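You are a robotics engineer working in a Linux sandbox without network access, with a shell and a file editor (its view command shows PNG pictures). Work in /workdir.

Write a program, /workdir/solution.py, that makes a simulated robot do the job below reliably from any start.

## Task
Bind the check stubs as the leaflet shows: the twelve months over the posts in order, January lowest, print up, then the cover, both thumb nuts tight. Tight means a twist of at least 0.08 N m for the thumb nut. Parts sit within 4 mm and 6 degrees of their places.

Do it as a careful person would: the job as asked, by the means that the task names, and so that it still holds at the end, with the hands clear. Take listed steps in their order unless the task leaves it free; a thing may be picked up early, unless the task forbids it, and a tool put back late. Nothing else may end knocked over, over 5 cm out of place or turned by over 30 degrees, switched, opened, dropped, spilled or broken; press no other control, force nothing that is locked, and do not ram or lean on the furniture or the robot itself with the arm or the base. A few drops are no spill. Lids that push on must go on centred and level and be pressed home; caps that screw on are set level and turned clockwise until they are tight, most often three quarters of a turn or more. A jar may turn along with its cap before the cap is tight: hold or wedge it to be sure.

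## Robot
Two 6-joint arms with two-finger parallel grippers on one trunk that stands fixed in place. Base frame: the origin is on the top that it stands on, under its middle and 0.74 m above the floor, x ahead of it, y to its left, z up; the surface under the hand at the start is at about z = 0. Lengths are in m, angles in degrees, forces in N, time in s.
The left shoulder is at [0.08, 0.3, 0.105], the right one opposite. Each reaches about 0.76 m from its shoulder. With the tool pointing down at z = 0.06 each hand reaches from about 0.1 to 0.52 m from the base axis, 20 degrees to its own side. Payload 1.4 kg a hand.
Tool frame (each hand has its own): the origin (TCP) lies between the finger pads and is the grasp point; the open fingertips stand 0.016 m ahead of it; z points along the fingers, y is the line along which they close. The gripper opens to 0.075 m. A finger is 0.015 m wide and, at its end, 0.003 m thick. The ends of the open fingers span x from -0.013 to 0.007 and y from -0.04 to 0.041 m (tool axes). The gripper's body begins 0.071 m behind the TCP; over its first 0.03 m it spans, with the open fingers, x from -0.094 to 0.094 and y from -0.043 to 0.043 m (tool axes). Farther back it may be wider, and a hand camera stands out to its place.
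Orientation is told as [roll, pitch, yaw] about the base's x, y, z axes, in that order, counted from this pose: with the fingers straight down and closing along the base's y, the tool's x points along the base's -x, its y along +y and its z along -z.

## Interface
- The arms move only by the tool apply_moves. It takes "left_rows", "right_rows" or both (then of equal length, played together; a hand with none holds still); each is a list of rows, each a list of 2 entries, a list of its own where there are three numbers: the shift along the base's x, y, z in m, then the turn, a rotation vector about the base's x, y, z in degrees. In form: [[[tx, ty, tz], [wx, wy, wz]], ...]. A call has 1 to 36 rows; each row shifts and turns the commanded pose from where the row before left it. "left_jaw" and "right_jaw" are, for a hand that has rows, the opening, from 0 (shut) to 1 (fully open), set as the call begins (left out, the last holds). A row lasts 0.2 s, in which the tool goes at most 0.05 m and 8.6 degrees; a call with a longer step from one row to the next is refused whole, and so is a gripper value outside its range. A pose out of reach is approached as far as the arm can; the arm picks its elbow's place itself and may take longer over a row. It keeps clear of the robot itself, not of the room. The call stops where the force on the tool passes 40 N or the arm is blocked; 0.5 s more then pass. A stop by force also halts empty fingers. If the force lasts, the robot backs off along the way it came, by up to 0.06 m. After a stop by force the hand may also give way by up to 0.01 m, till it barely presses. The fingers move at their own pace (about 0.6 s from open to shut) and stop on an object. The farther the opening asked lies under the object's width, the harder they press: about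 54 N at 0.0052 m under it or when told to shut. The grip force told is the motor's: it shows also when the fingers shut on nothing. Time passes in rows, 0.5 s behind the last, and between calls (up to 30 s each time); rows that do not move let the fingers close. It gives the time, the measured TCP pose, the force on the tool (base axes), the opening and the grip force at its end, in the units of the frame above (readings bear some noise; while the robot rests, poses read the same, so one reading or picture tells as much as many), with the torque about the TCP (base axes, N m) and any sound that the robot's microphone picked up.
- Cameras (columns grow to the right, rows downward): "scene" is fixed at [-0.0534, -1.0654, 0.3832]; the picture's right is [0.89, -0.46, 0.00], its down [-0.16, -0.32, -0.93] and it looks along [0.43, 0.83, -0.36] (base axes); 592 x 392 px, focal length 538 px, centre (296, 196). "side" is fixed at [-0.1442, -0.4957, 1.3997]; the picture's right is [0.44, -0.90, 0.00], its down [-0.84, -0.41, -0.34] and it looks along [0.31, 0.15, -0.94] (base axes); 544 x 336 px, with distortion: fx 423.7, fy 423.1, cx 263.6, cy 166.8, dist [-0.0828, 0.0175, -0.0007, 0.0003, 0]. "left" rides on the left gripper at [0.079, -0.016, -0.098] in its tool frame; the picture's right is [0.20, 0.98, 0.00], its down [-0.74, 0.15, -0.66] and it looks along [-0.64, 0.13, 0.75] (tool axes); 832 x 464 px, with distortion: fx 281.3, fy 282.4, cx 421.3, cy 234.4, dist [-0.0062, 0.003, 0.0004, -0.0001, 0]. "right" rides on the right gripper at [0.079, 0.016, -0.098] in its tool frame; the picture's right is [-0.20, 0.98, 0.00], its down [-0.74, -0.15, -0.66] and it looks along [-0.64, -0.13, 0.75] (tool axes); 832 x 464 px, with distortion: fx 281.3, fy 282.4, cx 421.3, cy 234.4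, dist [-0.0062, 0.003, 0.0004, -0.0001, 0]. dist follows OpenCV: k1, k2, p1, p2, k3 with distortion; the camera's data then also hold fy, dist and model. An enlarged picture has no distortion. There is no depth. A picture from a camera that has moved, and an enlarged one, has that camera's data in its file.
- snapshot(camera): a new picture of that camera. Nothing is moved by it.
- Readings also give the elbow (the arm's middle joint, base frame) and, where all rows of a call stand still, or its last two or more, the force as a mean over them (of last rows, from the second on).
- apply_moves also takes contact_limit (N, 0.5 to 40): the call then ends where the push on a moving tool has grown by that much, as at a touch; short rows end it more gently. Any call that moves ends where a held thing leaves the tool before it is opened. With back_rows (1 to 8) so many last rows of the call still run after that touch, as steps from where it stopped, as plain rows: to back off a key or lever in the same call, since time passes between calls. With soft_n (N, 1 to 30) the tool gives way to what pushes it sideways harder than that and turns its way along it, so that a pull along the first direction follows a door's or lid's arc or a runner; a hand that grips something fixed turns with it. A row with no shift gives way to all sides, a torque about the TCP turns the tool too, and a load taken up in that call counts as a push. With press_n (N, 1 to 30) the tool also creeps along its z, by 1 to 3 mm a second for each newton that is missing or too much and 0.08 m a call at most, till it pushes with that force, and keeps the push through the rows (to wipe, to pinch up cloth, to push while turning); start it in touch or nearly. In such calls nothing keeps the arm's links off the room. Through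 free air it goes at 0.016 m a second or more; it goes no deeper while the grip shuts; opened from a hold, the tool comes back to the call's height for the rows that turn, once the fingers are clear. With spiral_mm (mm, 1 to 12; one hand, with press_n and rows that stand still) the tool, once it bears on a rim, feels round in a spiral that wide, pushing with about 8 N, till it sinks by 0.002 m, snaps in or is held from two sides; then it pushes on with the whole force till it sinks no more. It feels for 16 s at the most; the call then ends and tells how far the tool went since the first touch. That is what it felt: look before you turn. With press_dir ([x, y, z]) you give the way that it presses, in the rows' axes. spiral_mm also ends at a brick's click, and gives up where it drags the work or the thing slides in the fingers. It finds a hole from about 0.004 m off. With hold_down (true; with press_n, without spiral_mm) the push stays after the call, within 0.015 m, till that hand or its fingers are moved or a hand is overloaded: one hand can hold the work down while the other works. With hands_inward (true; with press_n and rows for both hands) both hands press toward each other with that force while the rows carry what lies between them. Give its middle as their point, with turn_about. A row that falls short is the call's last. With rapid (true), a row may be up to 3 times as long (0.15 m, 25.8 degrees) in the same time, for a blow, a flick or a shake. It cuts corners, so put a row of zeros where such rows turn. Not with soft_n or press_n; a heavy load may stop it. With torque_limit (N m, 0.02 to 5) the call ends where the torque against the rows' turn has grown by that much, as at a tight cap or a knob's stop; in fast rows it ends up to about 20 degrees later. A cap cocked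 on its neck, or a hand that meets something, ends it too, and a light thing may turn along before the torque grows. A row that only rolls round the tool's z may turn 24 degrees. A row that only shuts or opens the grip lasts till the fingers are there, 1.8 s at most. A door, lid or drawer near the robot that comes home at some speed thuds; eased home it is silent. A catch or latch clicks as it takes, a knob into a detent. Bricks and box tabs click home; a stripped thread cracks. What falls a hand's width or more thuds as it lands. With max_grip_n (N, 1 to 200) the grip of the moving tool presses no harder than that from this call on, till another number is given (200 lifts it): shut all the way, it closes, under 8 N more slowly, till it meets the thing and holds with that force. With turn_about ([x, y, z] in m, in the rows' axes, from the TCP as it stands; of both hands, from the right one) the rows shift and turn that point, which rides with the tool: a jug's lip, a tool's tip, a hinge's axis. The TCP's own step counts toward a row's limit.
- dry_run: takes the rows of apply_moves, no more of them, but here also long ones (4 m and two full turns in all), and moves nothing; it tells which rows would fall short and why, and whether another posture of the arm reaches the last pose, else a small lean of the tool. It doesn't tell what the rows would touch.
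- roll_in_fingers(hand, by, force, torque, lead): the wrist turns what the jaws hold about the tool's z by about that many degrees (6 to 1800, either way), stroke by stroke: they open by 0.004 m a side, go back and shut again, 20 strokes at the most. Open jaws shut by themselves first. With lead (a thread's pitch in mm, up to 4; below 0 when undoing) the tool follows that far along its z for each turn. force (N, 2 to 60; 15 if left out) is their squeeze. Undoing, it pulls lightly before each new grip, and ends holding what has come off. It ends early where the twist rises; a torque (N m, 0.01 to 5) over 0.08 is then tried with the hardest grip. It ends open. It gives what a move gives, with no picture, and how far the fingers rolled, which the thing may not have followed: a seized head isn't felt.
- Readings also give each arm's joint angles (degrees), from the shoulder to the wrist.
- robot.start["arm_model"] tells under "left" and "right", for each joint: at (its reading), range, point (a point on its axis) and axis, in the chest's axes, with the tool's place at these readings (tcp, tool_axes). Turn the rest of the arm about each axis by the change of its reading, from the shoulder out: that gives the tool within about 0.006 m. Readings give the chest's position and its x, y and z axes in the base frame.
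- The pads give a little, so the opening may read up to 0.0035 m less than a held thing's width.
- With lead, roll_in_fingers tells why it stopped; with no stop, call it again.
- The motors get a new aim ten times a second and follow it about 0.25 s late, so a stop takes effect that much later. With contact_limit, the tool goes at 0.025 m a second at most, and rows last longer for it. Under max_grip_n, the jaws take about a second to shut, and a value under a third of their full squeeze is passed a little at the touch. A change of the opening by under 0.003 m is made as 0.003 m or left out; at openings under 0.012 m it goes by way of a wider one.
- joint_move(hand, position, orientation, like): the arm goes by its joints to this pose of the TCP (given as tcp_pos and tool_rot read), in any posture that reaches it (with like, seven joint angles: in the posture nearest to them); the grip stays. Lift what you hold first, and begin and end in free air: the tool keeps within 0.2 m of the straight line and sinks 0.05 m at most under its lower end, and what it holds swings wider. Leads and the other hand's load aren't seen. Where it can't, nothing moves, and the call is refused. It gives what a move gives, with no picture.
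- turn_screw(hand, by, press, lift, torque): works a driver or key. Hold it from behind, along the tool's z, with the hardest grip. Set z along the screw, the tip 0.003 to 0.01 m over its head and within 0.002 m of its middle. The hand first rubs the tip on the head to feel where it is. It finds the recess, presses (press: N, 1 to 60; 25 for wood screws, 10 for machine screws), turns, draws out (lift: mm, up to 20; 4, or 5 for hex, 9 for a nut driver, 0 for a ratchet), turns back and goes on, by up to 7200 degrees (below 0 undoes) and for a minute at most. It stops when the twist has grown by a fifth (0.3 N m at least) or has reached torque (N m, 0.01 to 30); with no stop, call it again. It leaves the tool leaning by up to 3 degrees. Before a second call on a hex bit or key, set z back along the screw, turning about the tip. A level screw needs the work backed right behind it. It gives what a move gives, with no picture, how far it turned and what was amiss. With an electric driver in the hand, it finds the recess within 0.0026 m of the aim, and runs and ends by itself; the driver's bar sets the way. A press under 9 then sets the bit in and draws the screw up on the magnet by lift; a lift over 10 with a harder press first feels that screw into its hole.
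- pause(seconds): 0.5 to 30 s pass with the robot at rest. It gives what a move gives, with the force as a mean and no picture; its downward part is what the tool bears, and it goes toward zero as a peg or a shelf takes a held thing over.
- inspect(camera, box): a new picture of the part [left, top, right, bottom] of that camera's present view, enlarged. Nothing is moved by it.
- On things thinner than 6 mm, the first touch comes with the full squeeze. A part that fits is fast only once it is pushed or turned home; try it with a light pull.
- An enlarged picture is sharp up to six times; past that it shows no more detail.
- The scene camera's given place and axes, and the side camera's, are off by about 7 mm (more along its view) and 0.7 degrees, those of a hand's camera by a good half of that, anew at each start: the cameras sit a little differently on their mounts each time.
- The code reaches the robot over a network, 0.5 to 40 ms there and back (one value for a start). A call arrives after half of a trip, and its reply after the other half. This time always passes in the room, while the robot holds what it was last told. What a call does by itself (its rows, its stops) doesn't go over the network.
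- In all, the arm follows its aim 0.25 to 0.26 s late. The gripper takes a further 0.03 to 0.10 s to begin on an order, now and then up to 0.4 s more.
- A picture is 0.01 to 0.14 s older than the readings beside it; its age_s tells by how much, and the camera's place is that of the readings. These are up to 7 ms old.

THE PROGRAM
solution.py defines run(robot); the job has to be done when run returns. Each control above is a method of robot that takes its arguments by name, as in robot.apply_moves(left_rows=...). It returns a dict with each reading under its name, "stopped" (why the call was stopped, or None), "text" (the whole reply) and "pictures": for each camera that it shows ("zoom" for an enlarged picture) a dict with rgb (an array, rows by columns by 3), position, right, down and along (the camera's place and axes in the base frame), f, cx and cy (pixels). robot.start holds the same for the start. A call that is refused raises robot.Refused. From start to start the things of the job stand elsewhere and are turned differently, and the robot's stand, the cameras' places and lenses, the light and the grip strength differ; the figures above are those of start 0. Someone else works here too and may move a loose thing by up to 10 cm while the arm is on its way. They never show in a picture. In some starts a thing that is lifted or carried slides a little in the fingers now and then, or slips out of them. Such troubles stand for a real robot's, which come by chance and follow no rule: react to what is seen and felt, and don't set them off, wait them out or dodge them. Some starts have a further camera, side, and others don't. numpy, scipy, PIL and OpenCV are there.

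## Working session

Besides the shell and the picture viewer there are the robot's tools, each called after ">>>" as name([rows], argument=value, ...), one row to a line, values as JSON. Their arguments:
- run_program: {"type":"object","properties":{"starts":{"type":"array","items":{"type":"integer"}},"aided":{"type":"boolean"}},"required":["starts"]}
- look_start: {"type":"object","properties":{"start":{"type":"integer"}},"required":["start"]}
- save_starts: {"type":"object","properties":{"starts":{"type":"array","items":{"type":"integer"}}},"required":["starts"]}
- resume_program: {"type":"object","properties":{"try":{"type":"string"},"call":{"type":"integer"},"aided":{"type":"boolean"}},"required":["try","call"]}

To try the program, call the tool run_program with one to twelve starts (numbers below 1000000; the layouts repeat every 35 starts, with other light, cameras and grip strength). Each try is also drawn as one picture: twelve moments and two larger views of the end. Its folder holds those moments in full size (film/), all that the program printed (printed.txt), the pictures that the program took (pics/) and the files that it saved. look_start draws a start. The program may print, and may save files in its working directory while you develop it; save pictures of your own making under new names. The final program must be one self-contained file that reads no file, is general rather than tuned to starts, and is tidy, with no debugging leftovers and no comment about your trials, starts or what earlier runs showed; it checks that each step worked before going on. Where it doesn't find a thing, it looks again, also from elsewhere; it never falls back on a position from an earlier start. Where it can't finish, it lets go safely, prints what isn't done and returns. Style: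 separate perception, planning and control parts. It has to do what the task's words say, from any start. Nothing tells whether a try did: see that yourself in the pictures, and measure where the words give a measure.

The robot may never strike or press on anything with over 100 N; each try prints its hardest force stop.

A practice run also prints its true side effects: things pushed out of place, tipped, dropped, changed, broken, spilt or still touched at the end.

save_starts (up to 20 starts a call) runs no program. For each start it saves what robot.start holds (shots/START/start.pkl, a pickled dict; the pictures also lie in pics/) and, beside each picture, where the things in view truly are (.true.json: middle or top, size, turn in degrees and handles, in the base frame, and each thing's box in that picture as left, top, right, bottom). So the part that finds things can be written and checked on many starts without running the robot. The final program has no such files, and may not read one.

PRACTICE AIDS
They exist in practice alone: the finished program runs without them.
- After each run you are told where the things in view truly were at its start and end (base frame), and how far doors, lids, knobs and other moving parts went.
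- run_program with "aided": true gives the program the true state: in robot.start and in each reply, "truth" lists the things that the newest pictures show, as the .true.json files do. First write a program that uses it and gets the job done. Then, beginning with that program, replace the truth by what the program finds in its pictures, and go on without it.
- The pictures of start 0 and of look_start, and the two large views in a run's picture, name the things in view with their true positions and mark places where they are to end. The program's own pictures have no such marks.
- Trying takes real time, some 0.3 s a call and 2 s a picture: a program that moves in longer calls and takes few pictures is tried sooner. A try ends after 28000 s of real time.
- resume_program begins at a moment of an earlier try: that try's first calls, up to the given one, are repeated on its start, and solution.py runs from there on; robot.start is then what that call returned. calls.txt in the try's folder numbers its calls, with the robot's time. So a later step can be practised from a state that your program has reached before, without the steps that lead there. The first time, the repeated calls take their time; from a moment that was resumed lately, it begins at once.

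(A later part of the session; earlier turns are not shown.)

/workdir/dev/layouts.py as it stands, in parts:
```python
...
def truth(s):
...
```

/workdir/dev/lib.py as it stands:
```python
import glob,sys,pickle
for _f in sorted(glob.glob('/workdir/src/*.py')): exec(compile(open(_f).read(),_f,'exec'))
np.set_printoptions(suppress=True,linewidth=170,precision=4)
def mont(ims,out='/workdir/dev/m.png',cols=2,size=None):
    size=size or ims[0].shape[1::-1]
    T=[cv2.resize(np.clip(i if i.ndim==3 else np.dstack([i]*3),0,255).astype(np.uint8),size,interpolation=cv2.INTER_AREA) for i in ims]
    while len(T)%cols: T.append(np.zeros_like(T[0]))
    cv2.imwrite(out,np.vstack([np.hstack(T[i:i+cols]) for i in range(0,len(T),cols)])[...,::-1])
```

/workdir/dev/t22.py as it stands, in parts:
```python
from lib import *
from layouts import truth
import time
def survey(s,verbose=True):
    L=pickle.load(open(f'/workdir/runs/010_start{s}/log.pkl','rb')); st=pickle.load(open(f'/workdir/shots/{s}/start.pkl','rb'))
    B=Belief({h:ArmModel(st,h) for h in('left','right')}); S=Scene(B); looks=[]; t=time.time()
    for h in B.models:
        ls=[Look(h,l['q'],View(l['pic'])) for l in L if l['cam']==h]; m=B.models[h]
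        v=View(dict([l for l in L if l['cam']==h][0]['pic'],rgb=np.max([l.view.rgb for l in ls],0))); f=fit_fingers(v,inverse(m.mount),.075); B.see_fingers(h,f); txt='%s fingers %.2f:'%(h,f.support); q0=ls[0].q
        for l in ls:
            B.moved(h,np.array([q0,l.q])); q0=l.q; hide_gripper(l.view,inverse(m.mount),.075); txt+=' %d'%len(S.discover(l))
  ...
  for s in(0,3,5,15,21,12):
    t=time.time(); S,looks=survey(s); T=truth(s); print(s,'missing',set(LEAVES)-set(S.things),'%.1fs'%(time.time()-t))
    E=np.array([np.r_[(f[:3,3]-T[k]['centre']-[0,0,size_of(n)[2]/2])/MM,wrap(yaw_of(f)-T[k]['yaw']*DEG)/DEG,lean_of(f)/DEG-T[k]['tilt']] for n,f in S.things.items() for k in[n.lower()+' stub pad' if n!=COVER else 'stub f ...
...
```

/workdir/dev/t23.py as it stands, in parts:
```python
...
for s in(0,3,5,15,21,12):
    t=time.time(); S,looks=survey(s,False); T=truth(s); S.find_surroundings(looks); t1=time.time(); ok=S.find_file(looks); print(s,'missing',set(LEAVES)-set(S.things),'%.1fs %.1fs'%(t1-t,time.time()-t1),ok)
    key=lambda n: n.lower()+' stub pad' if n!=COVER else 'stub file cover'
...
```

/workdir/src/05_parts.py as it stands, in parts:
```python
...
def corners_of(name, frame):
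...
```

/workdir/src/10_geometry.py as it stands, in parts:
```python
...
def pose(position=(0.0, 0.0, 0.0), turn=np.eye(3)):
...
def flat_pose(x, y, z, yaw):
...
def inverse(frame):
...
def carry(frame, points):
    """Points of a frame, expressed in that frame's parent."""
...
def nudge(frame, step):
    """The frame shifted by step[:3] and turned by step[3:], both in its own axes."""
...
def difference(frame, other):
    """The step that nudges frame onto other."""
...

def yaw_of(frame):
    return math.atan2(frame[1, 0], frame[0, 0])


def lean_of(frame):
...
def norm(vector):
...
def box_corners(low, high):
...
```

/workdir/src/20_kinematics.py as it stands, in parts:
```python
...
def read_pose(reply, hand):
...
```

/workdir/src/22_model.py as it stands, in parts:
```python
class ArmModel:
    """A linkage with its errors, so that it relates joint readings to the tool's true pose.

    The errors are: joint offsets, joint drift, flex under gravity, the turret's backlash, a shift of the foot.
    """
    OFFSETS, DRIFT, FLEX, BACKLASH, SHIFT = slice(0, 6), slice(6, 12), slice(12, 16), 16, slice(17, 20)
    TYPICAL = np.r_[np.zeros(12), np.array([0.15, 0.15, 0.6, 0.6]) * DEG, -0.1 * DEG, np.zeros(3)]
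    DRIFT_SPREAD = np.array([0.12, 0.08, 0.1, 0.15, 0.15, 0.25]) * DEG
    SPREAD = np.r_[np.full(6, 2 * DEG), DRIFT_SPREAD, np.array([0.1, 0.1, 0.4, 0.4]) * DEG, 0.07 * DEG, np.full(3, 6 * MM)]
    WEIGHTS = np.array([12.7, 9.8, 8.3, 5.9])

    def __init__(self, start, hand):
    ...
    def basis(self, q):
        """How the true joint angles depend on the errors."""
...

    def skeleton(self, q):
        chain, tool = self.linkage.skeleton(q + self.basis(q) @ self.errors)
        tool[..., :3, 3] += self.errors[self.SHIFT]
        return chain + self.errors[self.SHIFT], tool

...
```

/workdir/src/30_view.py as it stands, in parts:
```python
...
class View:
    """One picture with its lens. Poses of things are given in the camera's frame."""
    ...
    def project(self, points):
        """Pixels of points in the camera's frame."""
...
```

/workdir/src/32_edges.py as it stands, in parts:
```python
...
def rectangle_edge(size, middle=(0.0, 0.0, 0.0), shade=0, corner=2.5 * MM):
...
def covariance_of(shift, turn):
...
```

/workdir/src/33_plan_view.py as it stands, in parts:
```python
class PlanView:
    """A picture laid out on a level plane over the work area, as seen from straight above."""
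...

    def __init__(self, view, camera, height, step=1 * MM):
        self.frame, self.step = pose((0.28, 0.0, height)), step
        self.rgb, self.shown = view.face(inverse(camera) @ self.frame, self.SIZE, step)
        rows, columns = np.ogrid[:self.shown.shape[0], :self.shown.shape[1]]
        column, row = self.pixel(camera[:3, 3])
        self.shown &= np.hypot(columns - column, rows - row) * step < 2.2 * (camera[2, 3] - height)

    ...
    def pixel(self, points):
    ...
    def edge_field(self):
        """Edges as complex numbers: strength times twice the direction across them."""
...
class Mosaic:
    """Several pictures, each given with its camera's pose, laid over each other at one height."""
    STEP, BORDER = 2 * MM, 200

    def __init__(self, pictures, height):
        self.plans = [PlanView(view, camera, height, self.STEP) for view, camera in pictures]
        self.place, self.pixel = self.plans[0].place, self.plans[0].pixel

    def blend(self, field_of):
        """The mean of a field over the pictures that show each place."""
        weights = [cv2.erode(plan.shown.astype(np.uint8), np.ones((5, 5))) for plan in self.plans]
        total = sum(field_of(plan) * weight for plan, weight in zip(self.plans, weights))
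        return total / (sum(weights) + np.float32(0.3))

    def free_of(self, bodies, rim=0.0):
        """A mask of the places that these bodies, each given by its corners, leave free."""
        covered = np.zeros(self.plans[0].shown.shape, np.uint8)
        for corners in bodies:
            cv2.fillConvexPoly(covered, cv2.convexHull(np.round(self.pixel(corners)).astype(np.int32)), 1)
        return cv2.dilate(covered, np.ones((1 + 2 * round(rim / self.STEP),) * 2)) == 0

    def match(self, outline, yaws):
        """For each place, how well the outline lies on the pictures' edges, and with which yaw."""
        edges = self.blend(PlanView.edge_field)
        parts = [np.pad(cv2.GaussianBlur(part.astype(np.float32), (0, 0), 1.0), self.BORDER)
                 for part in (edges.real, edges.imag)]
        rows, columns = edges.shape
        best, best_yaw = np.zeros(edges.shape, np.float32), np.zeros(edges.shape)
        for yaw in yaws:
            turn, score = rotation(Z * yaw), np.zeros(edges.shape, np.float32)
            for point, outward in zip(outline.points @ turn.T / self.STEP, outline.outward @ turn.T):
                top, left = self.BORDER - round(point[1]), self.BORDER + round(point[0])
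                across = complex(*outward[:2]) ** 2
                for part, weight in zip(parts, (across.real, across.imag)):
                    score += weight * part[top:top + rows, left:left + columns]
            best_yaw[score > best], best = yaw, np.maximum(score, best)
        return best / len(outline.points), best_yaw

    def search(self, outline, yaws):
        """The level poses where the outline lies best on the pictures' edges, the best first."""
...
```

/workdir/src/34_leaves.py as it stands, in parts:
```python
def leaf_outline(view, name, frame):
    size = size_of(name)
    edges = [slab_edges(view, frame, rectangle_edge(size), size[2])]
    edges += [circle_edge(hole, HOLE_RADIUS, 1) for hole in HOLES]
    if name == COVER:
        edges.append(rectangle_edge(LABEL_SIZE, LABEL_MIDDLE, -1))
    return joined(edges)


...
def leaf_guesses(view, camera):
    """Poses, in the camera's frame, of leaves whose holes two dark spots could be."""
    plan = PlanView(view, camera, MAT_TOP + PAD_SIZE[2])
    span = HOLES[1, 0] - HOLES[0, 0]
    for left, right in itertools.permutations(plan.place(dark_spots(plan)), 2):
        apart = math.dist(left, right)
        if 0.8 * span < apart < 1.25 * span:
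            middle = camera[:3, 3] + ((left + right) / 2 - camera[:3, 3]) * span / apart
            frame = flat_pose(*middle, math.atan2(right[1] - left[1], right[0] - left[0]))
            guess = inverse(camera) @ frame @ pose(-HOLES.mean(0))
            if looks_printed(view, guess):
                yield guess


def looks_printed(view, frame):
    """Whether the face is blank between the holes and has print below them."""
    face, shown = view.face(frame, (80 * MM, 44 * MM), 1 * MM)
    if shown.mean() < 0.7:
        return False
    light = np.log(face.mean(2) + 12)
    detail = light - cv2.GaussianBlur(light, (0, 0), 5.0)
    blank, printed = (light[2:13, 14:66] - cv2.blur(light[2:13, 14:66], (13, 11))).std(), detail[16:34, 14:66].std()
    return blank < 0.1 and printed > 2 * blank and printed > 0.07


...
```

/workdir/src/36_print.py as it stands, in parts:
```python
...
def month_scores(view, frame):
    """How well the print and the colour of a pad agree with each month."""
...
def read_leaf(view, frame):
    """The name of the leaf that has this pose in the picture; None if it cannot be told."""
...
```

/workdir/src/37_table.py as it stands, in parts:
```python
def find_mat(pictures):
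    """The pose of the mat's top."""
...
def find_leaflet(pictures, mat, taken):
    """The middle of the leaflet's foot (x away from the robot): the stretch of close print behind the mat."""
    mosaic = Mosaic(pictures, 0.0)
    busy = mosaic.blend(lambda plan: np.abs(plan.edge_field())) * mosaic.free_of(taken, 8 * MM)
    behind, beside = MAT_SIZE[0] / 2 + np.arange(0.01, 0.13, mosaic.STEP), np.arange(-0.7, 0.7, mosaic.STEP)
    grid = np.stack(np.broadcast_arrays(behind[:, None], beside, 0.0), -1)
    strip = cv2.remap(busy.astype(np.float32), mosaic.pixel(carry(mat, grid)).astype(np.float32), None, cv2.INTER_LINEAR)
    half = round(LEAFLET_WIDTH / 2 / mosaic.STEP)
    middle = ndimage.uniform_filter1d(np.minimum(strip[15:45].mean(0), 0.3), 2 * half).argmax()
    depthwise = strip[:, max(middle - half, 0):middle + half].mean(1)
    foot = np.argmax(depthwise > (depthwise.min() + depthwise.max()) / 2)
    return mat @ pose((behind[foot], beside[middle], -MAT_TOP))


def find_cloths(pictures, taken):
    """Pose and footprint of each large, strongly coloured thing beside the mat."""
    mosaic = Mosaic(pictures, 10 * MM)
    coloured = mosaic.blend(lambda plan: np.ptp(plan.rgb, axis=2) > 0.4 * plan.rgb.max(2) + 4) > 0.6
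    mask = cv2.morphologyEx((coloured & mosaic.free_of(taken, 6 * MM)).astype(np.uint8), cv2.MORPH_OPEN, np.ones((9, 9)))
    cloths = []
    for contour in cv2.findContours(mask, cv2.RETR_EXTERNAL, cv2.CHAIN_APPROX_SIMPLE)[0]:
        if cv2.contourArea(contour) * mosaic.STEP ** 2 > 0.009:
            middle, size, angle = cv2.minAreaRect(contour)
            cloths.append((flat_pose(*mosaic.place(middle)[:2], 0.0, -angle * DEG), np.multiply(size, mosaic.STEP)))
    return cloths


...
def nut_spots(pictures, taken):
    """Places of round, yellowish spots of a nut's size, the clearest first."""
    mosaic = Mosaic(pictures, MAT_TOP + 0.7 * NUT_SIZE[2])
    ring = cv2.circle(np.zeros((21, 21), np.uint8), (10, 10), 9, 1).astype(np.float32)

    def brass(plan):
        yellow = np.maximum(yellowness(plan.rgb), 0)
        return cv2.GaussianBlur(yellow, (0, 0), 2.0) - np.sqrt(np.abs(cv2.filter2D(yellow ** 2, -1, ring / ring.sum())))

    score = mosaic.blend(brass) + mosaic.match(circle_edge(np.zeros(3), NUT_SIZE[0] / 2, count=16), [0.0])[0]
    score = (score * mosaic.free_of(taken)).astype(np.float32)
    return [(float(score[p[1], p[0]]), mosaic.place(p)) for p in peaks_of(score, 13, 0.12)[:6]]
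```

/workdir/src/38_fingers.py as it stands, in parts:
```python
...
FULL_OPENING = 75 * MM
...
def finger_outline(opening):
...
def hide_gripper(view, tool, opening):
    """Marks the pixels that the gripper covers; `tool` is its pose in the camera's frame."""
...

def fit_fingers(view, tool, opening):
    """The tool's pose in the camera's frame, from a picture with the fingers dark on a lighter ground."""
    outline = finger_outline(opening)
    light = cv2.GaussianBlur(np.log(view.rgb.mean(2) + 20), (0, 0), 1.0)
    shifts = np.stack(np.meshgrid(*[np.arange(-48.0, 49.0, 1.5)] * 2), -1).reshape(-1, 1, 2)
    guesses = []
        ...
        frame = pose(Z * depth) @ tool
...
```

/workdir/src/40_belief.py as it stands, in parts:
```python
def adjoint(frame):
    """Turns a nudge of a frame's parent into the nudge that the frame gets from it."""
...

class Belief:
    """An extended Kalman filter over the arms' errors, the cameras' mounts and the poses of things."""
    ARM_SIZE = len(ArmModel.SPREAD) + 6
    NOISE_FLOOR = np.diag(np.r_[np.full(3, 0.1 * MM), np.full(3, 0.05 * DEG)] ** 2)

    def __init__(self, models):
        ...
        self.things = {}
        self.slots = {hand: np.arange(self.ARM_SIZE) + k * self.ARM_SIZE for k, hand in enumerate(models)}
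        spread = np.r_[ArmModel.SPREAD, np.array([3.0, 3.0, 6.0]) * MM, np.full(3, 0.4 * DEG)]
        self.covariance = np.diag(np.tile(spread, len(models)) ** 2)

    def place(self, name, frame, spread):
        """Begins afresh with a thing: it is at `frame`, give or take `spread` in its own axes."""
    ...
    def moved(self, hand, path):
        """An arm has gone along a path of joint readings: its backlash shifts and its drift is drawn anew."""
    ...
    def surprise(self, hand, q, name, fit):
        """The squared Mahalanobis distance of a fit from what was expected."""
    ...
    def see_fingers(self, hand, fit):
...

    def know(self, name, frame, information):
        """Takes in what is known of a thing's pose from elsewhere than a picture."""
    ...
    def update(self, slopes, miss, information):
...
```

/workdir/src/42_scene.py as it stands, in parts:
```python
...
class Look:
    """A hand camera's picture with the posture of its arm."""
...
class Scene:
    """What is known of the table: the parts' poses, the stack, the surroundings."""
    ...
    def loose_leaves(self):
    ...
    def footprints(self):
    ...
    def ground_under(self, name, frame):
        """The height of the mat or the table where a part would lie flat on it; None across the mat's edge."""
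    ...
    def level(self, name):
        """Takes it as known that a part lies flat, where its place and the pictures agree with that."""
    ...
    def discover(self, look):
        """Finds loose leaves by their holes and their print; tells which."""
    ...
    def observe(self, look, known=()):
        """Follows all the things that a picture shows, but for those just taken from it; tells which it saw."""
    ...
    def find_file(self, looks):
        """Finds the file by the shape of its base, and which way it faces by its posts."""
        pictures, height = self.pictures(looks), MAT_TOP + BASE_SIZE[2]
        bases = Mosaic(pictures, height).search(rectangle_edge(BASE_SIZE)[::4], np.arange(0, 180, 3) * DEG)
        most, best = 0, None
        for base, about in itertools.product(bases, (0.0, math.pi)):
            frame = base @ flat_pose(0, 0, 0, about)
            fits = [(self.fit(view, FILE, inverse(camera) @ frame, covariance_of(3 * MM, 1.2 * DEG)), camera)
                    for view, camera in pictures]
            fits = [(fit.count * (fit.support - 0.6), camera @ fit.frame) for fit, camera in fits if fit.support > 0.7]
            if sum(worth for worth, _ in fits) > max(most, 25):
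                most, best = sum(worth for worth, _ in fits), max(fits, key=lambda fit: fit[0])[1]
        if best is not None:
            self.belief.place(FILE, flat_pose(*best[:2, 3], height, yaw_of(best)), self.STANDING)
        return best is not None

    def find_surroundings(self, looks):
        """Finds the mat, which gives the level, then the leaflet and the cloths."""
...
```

```bash
cd /workdir; python3 - <<'E'
def sub(f,a,b):
    s=open(f).read(); assert a in s,(f,a); open(f,'w').write(s.replace(a,b))
f='src/22_model.py'
s=open(f).read()
s=s[:s.index('    The errors are')]+'''    The errors are: joint offsets, joint drift, flex under gravity, the turret's backlash, a nudge of the foot.
    """
    OFFSETS, DRIFT, FLEX, BACKLASH, FOOT = slice(0, 6), slice(6, 12), slice(12, 16), 16, slice(17, 23)
    TYPICAL = np.r_[np.zeros(12), np.array([0.1, 0.15, 0.6, 0.9, -0.1]) * DEG, np.zeros(6)]
    DRIFT_SPREAD = np.array([0.12, 0.08, 0.1, 0.15, 0.15, 0.25]) * DEG
    SPREAD = np.r_[np.full(6, 2 * DEG), DRIFT_SPREAD, np.array([0.1, 0.1, 0.4, 0.4, 0.07]) * DEG,
                   np.full(3, 10 * MM), np.array([0.3, 0.8, 0.01]) * DEG]
    WEIGHTS = np.array([12.7, 9.8, 8.3, 5.9])
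'''+s[s.index('\n    def __init__'):]
s=s[:s.index('    def skeleton')]+'''    def foot(self):
        return nudge(pose(self.linkage.foot), self.errors[self.FOOT])

    def displacement(self):
        return self.foot() @ pose(-self.linkage.foot)

    def skeleton(self, q):
        chain, tool = self.linkage.skeleton(q + self.basis(q) @ self.errors)
        return carry(self.displacement(), chain), self.displacement() @ tool

    def forward(self, q):
        return self.skeleton(q)[1]

    def joints(self, tool):
        """The readings at which the tool truly has this pose."""
        true = self.linkage.joints(inverse(self.displacement()) @ tool)
        rough = true - self.basis(true) @ self.errors
        return true - self.basis(rough) @ self.errors

    def margin(self, tool):
        return self.linkage.margin(self.joints(tool))

    def camera_slopes(self, q):
        """The camera's pose, and how it is nudged by the errors and by a nudge of its mount."""
        camera, *varied = self.forward(q + np.vstack([np.zeros(6), 1e-5 * np.eye(6)])) @ self.mount
        slopes = np.array([difference(camera, other) for other in varied]).T / 1e-5 @ self.basis(q)
        slopes[:, self.FOOT] = adjoint(inverse(self.foot()) @ camera)
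        return camera, np.hstack([slopes, np.eye(6)])
'''
open(f,'w').write(s)
f='src/40_belief.py'; s=open(f).read(); i=s.index('class Belief'); adj=s[:i].rstrip()+'\n\n\n'; open(f,'w').write(s[i:])
sub('src/10_geometry.py','def yaw_of',adj+'def yaw_of')
sub(f,'''    def place(self, name''','''    def doubt(self):
        """Keeps the estimates but drops the trust in them, so that the same pictures can be weighed anew."""
        self.covariance = np.diag(np.r_[np.tile(self.ARM_SPREAD, len(self.models)) / 2,
                                        np.tile(self.DOUBTED, len(self.slots) - len(self.models))] ** 2)

    def place(self, name''')
sub(f,'''    ARM_SIZE = len(ArmModel.SPREAD) + 6
''','''    ARM_SPREAD = np.r_[ArmModel.SPREAD, np.array([3.0, 3.0, 6.0]) * MM, np.full(3, 0.4 * DEG)]
    DOUBTED = np.r_[np.full(3, 5 * MM), np.full(3, 2 * DEG)]
''')
sub(f,'''        self.slots = {hand: np.arange(self.ARM_SIZE) + k * self.ARM_SIZE for k, hand in enumerate(models)}
        spread = np.r_[ArmModel.SPREAD, np.array([3.0, 3.0, 6.0]) * MM, np.full(3, 0.4 * DEG)]
        self.covariance = np.diag(np.tile(spread, len(models)) ** 2)
''','''        self.covariance = np.diag(np.tile(self.ARM_SPREAD, len(models)) ** 2)
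        self.slots = dict(zip(models, np.split(np.arange(len(self.covariance)), len(models))))
''')
sub(f,'''    def know(self, name''','''    def trust_position(self, hand, q, spread):
        """Takes it that in this posture the tool lies about where it is read."""
        model = self.models[hand]
        slopes = np.zeros((6, len(self.covariance)))
        slopes[:, self.slots[hand][:-6]] = adjoint(inverse(model.mount)) @ model.camera_slopes(q)[1][:, :-6]
        miss = difference(model.forward(q), model.linkage.forward(q))
        self.update(slopes, miss, np.diag([spread ** -2] * 3 + [0.0] * 3))

    def know(self, name''')
f='src/42_scene.py'
sub(f,'''        bases = Mosaic(pictures, height).search(rectangle_edge(BASE_SIZE)[::4], np.arange(0, 180, 3) * DEG)
''','''        leaves = [corners_of(name, self.things[name]) for name in self.loose_leaves()]
        bases = Mosaic(pictures, height, leaves).search(rectangle_edge(BASE_SIZE)[::4], np.arange(0, 180, 3) * DEG)
''')
sub(f,'''most, best = sum(worth for worth, _ in fits), max(fits, key=lambda fit: fit[0])[1]''','''most, best = sum(fits), frame''')
sub(f,'''            fits = [(self.fit(view, FILE, inverse(camera) @ frame, covariance_of(3 * MM, 1.2 * DEG)), camera)
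                    for view, camera in pictures]
            fits = [(fit.count * (fit.support - 0.6), camera @ fit.frame) for fit, camera in fits if fit.support > 0.7]
            if sum(worth for worth, _ in fits) > max(most, 25):
                most, best = sum(fits), frame
        if best is not None:
            self.belief.place(FILE, flat_pose(*best[:2, 3], height, yaw_of(best)), self.STANDING)
''','''            fits = [self.fit(view, FILE, inverse(camera) @ frame, covariance_of(3 * MM, 1.2 * DEG))
                    for view, camera in pictures]
            worth = sum(fit.count * (fit.support - 0.6) for fit in fits if fit.support > 0.7)
            if worth > most:
                most, best = worth, frame
        if best is not None:
            self.belief.place(FILE, best, self.STANDING)
''')
sub(f,'most, best = 0, None','most, best = 25, None')
s=open(f).read()
s=s[:s.index('    def find_surroundings')]+'''    def take_stock(self, looks, homes):
        """Calibrates the arms on their first pictures and finds what lies on the table; tells whether it could."""
        fingers = {hand: find_fingers([look.view for look in looks if look.hand == hand], inverse(model.mount))
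                   for hand, model in self.belief.models.items()}
        self.mat = None
        self.replay(looks, homes, fingers, self.discover)
        self.mat = find_mat(self.pictures(looks))
        if self.mat is None:
            return False
        self.belief.doubt()
        for name in self.things:
            self.level(name)
        self.replay(looks, homes, fingers, lambda look: self.observe(look, self.discover(look)))
        pictures = self.pictures(looks)
        self.mat = find_mat(pictures)
        taken = self.footprints() + [carry(self.mat, box_corners(-MAT_SIZE / 2, MAT_SIZE / 2))]
        self.leaflet, self.cloths = find_leaflet(pictures, self.mat, taken), find_cloths(pictures, taken)
        self.find_file(looks)
        return True

    def replay(self, looks, homes, fingers, examine):
        postures = dict(homes)
        for hand, fit in fingers.items():
            self.belief.trust_position(hand, homes[hand], 3 * MM)
            self.belief.see_fingers(hand, fit)
        for look in looks:
            self.belief.moved(look.hand, np.array([postures[look.hand], look.q]))
            postures[look.hand] = look.q
            hide_gripper(look.view, inverse(self.belief.models[look.hand].mount), FULL_OPENING)
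            examine(look)
'''
open(f,'w').write(s)
f='src/38_fingers.py'
sub(f,'''def fit_fingers(view, tool, opening):
    """The tool's pose in the camera's frame, from a picture with the fingers dark on a lighter ground."""
    outline = finger_outline(opening)
''','''def find_fingers(views, tool):
    """The tool's pose in the camera's frame: the open fingers stay dark in pictures taken in several postures."""
    view = copy.copy(views[0])
    view.rgb, view.hidden = np.max([each.rgb for each in views], axis=0), np.zeros_like(view.hidden)
    outline = finger_outline(FULL_OPENING)
''')
f='src/33_plan_view.py'
sub(f,'''    """Several pictures, each given with its camera's pose, laid over each other at one height."""''','''    """Several pictures, each with its camera's pose, laid over each other at one height; known bodies are left out."""''')
sub(f,'''    def __init__(self, pictures, height):
        self.plans = [PlanView(view, camera, height, self.STEP) for view, camera in pictures]
        self.place, self.pixel = self.plans[0].place, self.plans[0].pixel
''','''    def __init__(self, pictures, height, bodies=(), rim=4 * MM):
        self.plans = [PlanView(view, camera, height, self.STEP) for view, camera in pictures]
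        self.place, self.pixel = self.plans[0].place, self.plans[0].pixel
        covered = np.zeros(self.plans[0].shown.shape, np.uint8)
        for corners in bodies:
            cv2.fillConvexPoly(covered, cv2.convexHull(np.round(self.pixel(corners)).astype(np.int32)), 1)
        self.free = cv2.dilate(covered, np.ones((1 + 2 * round(rim / self.STEP),) * 2)) == 0
''')
s=open(f).read(); s=s[:s.index('    def free_of')]+s[s.index('    def match'):]; s=s.replace('return total / (sum','return self.free * total / (sum'); open(f,'w').write(s)
f='src/37_table.py'
sub(f,'''    mosaic = Mosaic(pictures, 0.0)
    busy = mosaic.blend(lambda plan: np.abs(plan.edge_field())) * mosaic.free_of(taken, 8 * MM)''','''    mosaic = Mosaic(pictures, 0.0, taken, 8 * MM)
    busy = mosaic.blend(lambda plan: np.abs(plan.edge_field()))''')
sub(f,'Mosaic(pictures, 10 * MM)','Mosaic(pictures, 10 * MM, taken)')
sub(f,'(coloured & mosaic.free_of(taken, 6 * MM)).astype','coloured.astype')
sub(f,'0.7 * NUT_SIZE[2])','0.7 * NUT_SIZE[2], taken, 0.0)')
sub(f,'''    score = (score * mosaic.free_of(taken)).astype(np.float32)
''','''    score = score.astype(np.float32)
''')
f='dev/t22.py'
open(f,'w').write('''from lib import *
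from layouts import truth
import time
key=lambda n: 'stub file' if n==FILE else n.lower()+' stub pad' if n!=COVER else 'stub file cover'
def survey(s):
    L=pickle.load(open(f'/workdir/runs/010_start{s}/log.pkl','rb')); st=pickle.load(open(f'/workdir/shots/{s}/start.pkl','rb'))
    B=Belief({h:ArmModel(st,h) for h in('left','right')}); S=Scene(B); looks=[Look(l['cam'],l['q'],View(l['pic'])) for l in L]
    S.take_stock(looks,{h:m.linkage.joints(read_pose(st,h)) for h,m in B.models.items()})
    return S,looks
''')
sub('dev/t23.py',"S,looks=survey(s,False); T=truth(s); S.find_surroundings(looks); t1=time.time(); ok=S.find_file(looks); print(s,'missing',set(LEAVES)-set(S.things),'%.1fs %.1fs'%(t1-t,time.time()-t1),ok)","S,looks=survey(s); T=truth(s); print(s,'missing',set(LEAVES)-set(S.things),'%.1fs'%(time.time()-t))")
E
cd dev; python3 t23.py
```

```text
0 missing set() 11.8s
    [ 4.5 -2.   0.1  0.5 -0. ] [2.1 1.3 0.3 0.2 0.2] [8.1 4.  0.6 0.9 0.5]
    file [ 5. -2.] 0.0 mat [ 0.305 -0.297] 0.5 leaflet [ 0.164 -0.234]
    nuts [(0.88, array([ 0.067, -0.473])), (0.87, array([ 0.207, -0.347])), (0.59, array([ 0.519, -0.683])), (0.49, array([0.469, 0.165])), (0.38, array([0.439, 0.247]))] [[0.202, -0.341], [0.061, -0.468]]
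3 missing set() 12.5s
    [ 0.1 -0.9  0.   0.2  0.1] [0.4 1.  0.1 0.4 0.1] [0.9 2.5 0.4 0.5 0.2]
    file [0. 0.] 2.0 mat [ 0.299 -0.097] 1.5 leaflet [ 0.162 -0.246]
    nuts [(0.88, array([ 0.197, -0.129])), (0.77, array([ 0.145, -0.019])), (0.53, array([0.471, 0.367])), (0.35, array([0.633, 0.327])), (0.32, array([0.421, 0.235]))] [[0.197, -0.128], [0.145, -0.019]]
5 missing set() 12.8s
    [-0.9  3.8 -0.4 -0.2 -0.1] [1.  2.5 1.4 0.2 0.6] [ 2.8 11.6  5.4  0.8  2.1]
    file [-1.  2.] 0.0 mat [0.349 0.157] 0.0 leaflet [ 0.166 -0.216]
    nuts [(0.82, array([ 0.137, -0.065])), (0.79, array([0.123, 0.055])), (0.41, array([0.519, 0.619])), (0.39, array([0.489, 0.701])), (0.31, array([0.633, 0.015]))] [[0.124, 0.051], [0.139, -0.068]]
15 missing set() 12.7s
    [-0.6  0.8 -0.   0.   0.1] [0.6 1.  0.1 0.2 0. ] [2.3 2.3 0.2 0.4 0.1]
    file [ 0. -1.] 1.0 mat [0.299 0.207] 0.0 leaflet [ 0.167 -0.262]
    nuts [(0.94, array([0.221, 0.293])), (0.93, array([0.091, 0.063])), (0.52, array([0.469, 0.667])), (0.39, array([0.439, 0.751])), (0.38, array([0.633, 0.631]))] [[0.22, 0.289], [0.091, 0.062]]
21 missing set() 12.7s
    [-1.  -0.1 -0.  -0.3  0.1] [1.  0.8 0.1 0.1 0. ] [2.6 1.3 0.4 0.6 0.1]
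    file [-2. -0.] -2.0 mat [ 0.349 -0.145] 0.0 leaflet [ 0.168 -0.2  ]
    nuts [(0.95, array([ 0.125, -0.219])), (0.82, array([ 0.237, -0.361])), (0.54, array([0.521, 0.315])), (0.4, array([0.489, 0.397])), (0.37, array([0.561, 0.241]))] [[0.125, -0.221], [0.238, -0.358]]
12 missing {'DECEMBER'} 12.2s
    [ 0.1 -0.2 -0.1  0.2 -0. ] [0.2 0.4 0.2 0.2 0.3] [0.4 1.  0.7 0.4 1.1]
    file [-1.  0.] 1.0 mat [ 0.345 -0.097] -0.5 leaflet [ 0.165 -0.238]
    nuts [(0.84, array([ 0.195, -0.211])), (0.54, array([ 0.205, -0.101])), (0.48, array([0.519, 0.367])), (0.39, array([0.615, 0.281])), (0.3, array([0.503, 0.451]))] [[0.193, -0.214], [0.205, -0.101]]
```

```bash
cd /workdir/dev; cat > t24.py <<'E'
from t22 import *
ims=[]
def draw(view,outline,frame,im,c):
    for p in view.project(carry(frame,outline.points)): cv2.circle(im,(int(round(p[0]*4+1.5)),int(round(p[1]*4+1.5))),1,c,-1)
for s,n in((5,'MAY'),(12,'DECEMBER')):
    S,looks=survey(s); T=truth(s); t=T[key(n)]; print(t); P=flat_pose(*t['centre'][:2],t['centre'][2]+.005,t['yaw']*DEG)
    if n in S.things: print(S.things[n],S.ground_under(n,S.things[n]))
    for l in looks:
        v=l.view; fr=inverse(S.camera(l))@P; f=S.fit(v,n,fr,covariance_of(4*MM,3*DEG))
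        if f.count<30: continue
        print(l.hand,f.count,round(f.support,2),((S.camera(l)@f.frame-P)[:3,3]/MM).round(1),round(lean_of(S.camera(l)@f.frame)/DEG,1),read_leaf(v,f.frame),np.sort(month_scores(v,f.frame))[-2:],looks_printed(v,f.frame),sum(norm((g-f.frame)[:3,3])<.02 for g in leaf_guesses(v,S.camera(l))))
        im=cv2.resize(v.rgb.astype(np.uint8),None,fx=4,fy=4,interpolation=cv2.INTER_CUBIC); draw(v,leaf_outline(v,n,f.frame)[::2],f.frame,im,(255,0,0))
        p=v.project(f.frame[:3,3])*4; x,y=int(np.clip(p[0]-190,0,im.shape[1]-380)),int(np.clip(p[1]-190,0,im.shape[0]-380)); ims.append(im[y:y+380,x:x+380])
mont(ims,cols=4)
E
python3 t24.py
```

```text
{'name': 'may stub pad', 'centre': [0.164, 0.431, 0.008], 'size': [0.105, 0.052, 0.01], 'yaw': 132.0, 'tilt': 4, 'foot_top_z': [0.0, 0.017]}
[[-0.6729 -0.7393 -0.0243  0.1612]
 [ 0.739  -0.6733  0.0222  0.4426]
 [-0.0327 -0.003   0.9995  0.0076]
 [ 0.      0.      0.      1.    ]] None
left 135 1.0 [-2.9  5.2 -0.9] 3.3 MAY [0.4455 0.9398] True 1
left 218 0.99 [-1.9  5.5  0.7] 3.0 MAY [0.4481 0.9333] True 1
right 174 0.99 [-0.1  4.9 -1.2] 3.3 MAY [0.5029 0.8923] True 0
right 106 0.97 [-1.1  4.6 -0. ] 3.4 MAY [0.4696 0.94  ] True 0
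right 80 0.96 [-1.9  3.5  2.1] 2.8 None [0. 0.] False 0
{'name': 'december stub pad', 'centre': [0.35, 0.185, 0.011], 'size': [0.105, 0.052, 0.01], 'yaw': -94.0, 'tilt': 0, 'foot_top_z': [0.006, 0.016], 'box': [133, -1, 334, 109]}
left 184 1.0 [0.8 1.5 0.6] 0.3 DECEMBER [0.6321 0.7229] False 0
left 43 1.0 [ 0.2  0.4 -1.6] 0.8 None [0. 0.] False 0
right 196 1.0 [ 1.2  0.8 -1.2] 0.4 DECEMBER [0.7452 0.8351] False 0
right 76 1.0 [ 0.4  3.  -2.6] 0.5 None [0. 0.] False 0
right 112 1.0 [ 0.1  1.8 -1.7] 1.0 DECEMBER [0.7388 0.8321] False 0
right 135 1.0 [-2.8 -2.2  4.9] 1.4 None [0. 0.] False 0
```

View /workdir/dev/m.png

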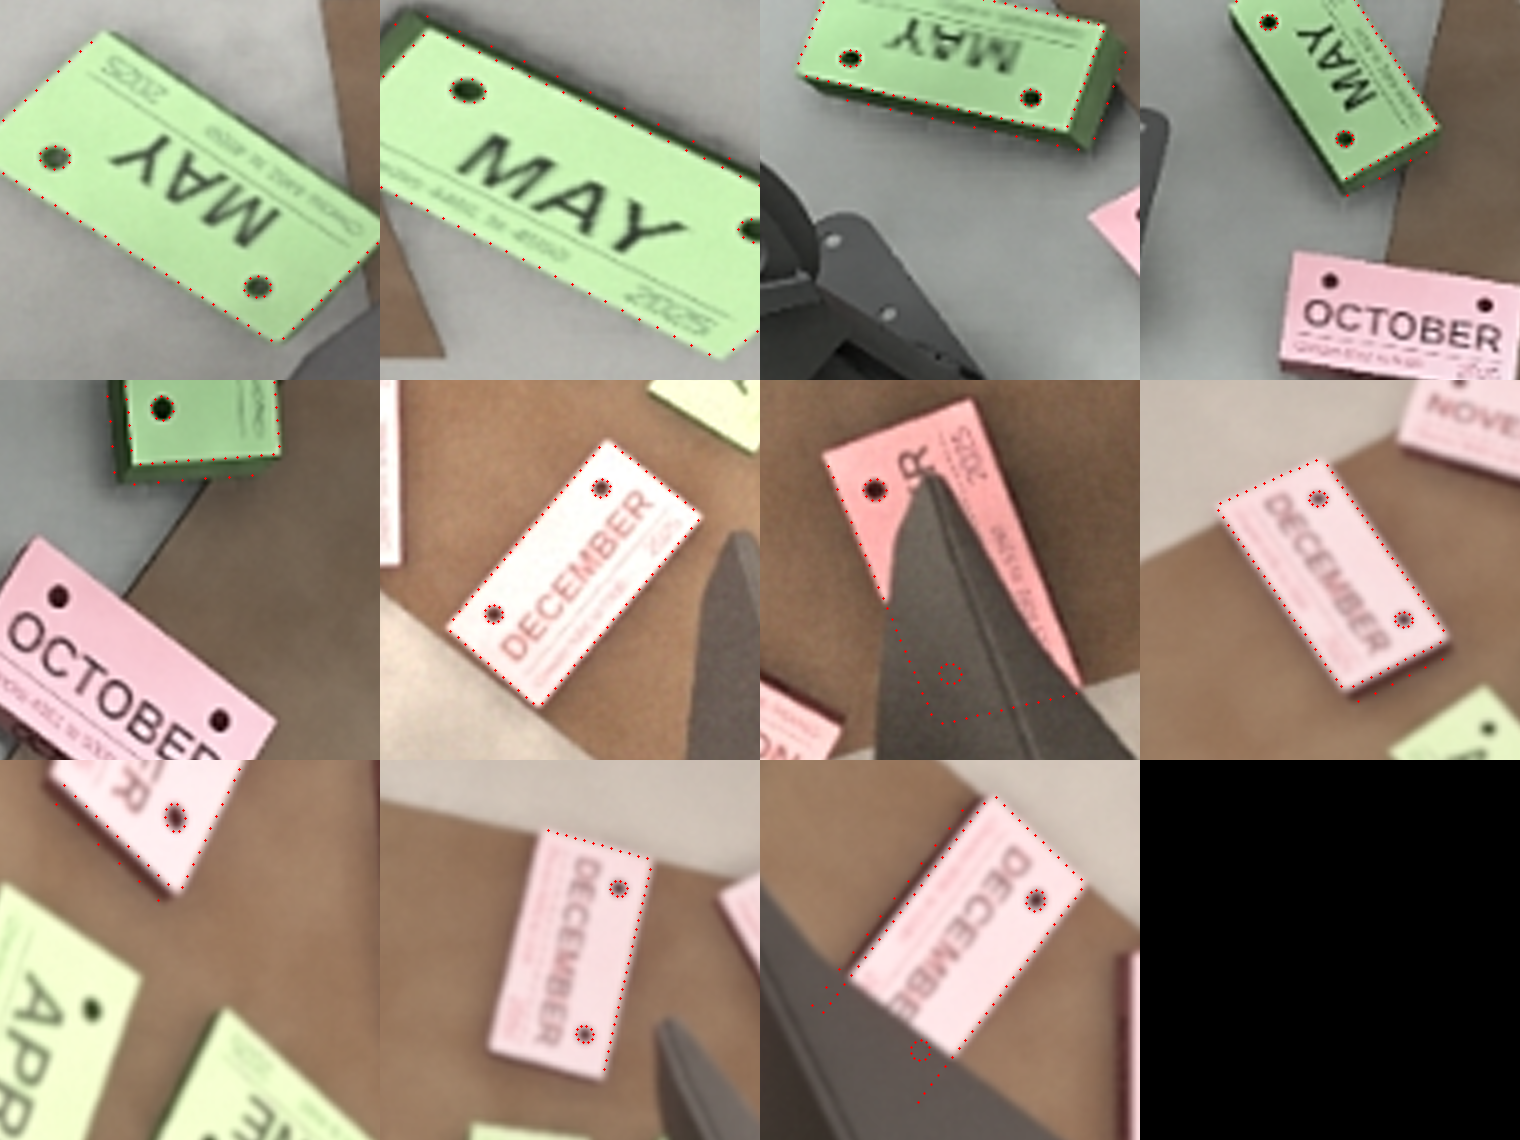

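```bash
cd /workdir; sed -i 's/printed > 2 \* blank and printed > 0.07/printed > 2 * blank and printed > 0.03/' src/34_leaves.py; cd dev; cat > t24.py <<'E'
from t22 import *
see=Belief.see
def spy(self,hand,q,name,fit):
    su=self.surprise(hand,q,name,fit); m=self.models[hand]; see(self,hand,q,name,fit)
    if name=='MAY' or su>20: print(hand,(q/DEG).round()[0],name,'surprise %.0f'%su,fit.count,round(fit.support,2),(self.things[name][:3,3]/MM).round(1),((m.forward(q)@m.mount@fit.frame)[:3,3]/MM).round(1),(self.spread(name)[:3]/MM).round(1))
Belief.see=spy
S,looks=survey(5); print(S.things['MAY'][:3,3])
E
python3 t24.py
```

```text
left 0.0 MAY surprise 1 112 1.0 [160.  436.   15.4] [159.9 435.9  15.6] [9.4 9.7 2.9]
left -20.0 MAY surprise 1 218 0.99 [160.5 433.7  15.2] [160.3 434.4  14.4] [3.7 6.4 2.4]
right -15.0 MAY surprise 43 178 0.97 [155.4 461.8   5.6] [150.  484.9 -11.3] [4.8 5.1 2.6]
right 35.0 MAY surprise 49 105 0.96 [159.5 442.7  10.9] [159.1 441.4  12.3] [3.2 4.1 2. ]
left 0.0 MAY surprise 2 135 1.0 [161.8 437.7  14.9] [161.1 437.4  13.5] [3.9 3.8 3.5]
left -20.0 MAY surprise 1 218 0.99 [163.  436.7  13.6] [162.8 437.1  13.2] [1.4 2.  1.2]
right -15.0 MAY surprise 0 180 0.98 [154.7 474.4 -15.4] [154.7 474.4 -15.4] [4.8 3.7 4.3]
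right 35.0 MAY surprise 58 104 0.95 [160.4 445.8   5.4] [160.7 442.9   8.6] [2.  2.  1.5]
[0.1612 0.4426 0.0076]
```

```bash
cd /workdir; python3 - <<'E'
def sub(f,a,b):
    s=open(f).read(); assert a in s,(f,a); open(f,'w').write(s.replace(a,b))
sub('src/34_leaves.py','if looks_printed(view, guess):','if norm(guess[:3, 3]) < READING_RANGE and looks_printed(view, guess):')
sub('src/34_leaves.py','def leaf_outline(','READING_RANGE = 0.52\n\n\ndef leaf_outline(')
E
cd dev; python3 t23.py
```

```text
0 missing {'SEPTEMBER'} 9.7s
    [ 1.8 -1.7  0.1  0.3 -0. ] [1.5 1.2 0.3 0.2 0.2] [4.5 3.3 0.8 0.8 0.5]
    file [ 3. -2.] 0.0 mat [ 0.303 -0.297] 0.5 leaflet [ 0.164 -0.236]
    nuts [(0.89, array([ 0.205, -0.347])), (0.88, array([ 0.063, -0.473])), (0.59, array([ 0.515, -0.683])), (0.48, array([0.469, 0.165])), (0.37, array([0.437, 0.247]))] [[0.202, -0.341], [0.061, -0.468]]
3 missing {'JANUARY'} 9.9s
    [ 0.1 -0.1  0.   0.1  0.1] [0.5 0.9 0.1 0.4 0.1] [0.9 1.6 0.3 0.5 0.3]
    file [0. 0.] 2.0 mat [ 0.299 -0.097] 1.5 leaflet [ 0.162 -0.246]
    nuts [(0.88, array([ 0.197, -0.129])), (0.78, array([ 0.145, -0.019])), (0.54, array([0.471, 0.367])), (0.34, array([0.635, 0.327])), (0.31, array([ 0.375, -0.513]))] [[0.197, -0.128], [0.145, -0.019]]
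5 missing {'DECEMBER', 'JUNE'} 9.8s
    [-0.7  1.4  0.   0.  -0. ] [0.6 0.9 0.2 0.2 0.2] [2.1 2.9 0.6 0.5 0.7]
    file [-1.  2.] 0.0 mat [0.349 0.155] 0.0 leaflet [ 0.168 -0.214]
    nuts [(0.81, array([0.123, 0.053])), (0.79, array([ 0.137, -0.067])), (0.42, array([0.519, 0.617])), (0.39, array([0.489, 0.699])), (0.3, array([0.499, 0.265]))] [[0.124, 0.051], [0.139, -0.068]]
15 missing {'MAY'} 10.4s
    [-0.4  0.5 -0.  -0.1  0.1] [0.4 1.  0.1 0.2 0. ] [1.  2.1 0.2 0.5 0.1]
    file [ 0. -1.] 1.0 mat [0.299 0.205] 0.0 leaflet [ 0.167 -0.26 ]
    nuts [(0.94, array([0.221, 0.293])), (0.92, array([0.091, 0.063])), (0.54, array([0.469, 0.667])), (0.38, array([0.633, 0.631])), (0.38, array([0.441, 0.749]))] [[0.22, 0.289], [0.091, 0.062]]
21 missing {'JANUARY'} 9.5s
    [-0.6 -0.1 -0.  -0.2  0.1] [0.8 0.7 0.1 0.1 0. ] [2.  1.2 0.4 0.5 0.1]
    file [ 0. -0.] 1.0 mat [ 0.349 -0.145] 0.0 leaflet [ 0.168 -0.2  ]
    nuts [(0.96, array([ 0.125, -0.219])), (0.82, array([ 0.237, -0.361])), (0.54, array([0.521, 0.315])), (0.4, array([0.489, 0.397])), (0.37, array([0.561, 0.241]))] [[0.125, -0.221], [0.238, -0.358]]
12 missing {'JANUARY'} 9.3s
    [-0.5 -0.  -0.5  0.3  0.2] [0.8 1.3 1.8 0.5 0.4] [1.9 4.1 6.4 1.7 1.6]
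    file [-1.  0.] 1.0 mat [ 0.345 -0.097] -0.5 leaflet [ 0.165 -0.24 ]
    nuts [(0.85, array([ 0.193, -0.211])), (0.54, array([ 0.205, -0.101])), (0.47, array([0.519, 0.365])), (0.39, array([0.615, 0.281])), (0.29, array([0.501, 0.451]))] [[0.193, -0.214], [0.205, -0.101]]
```

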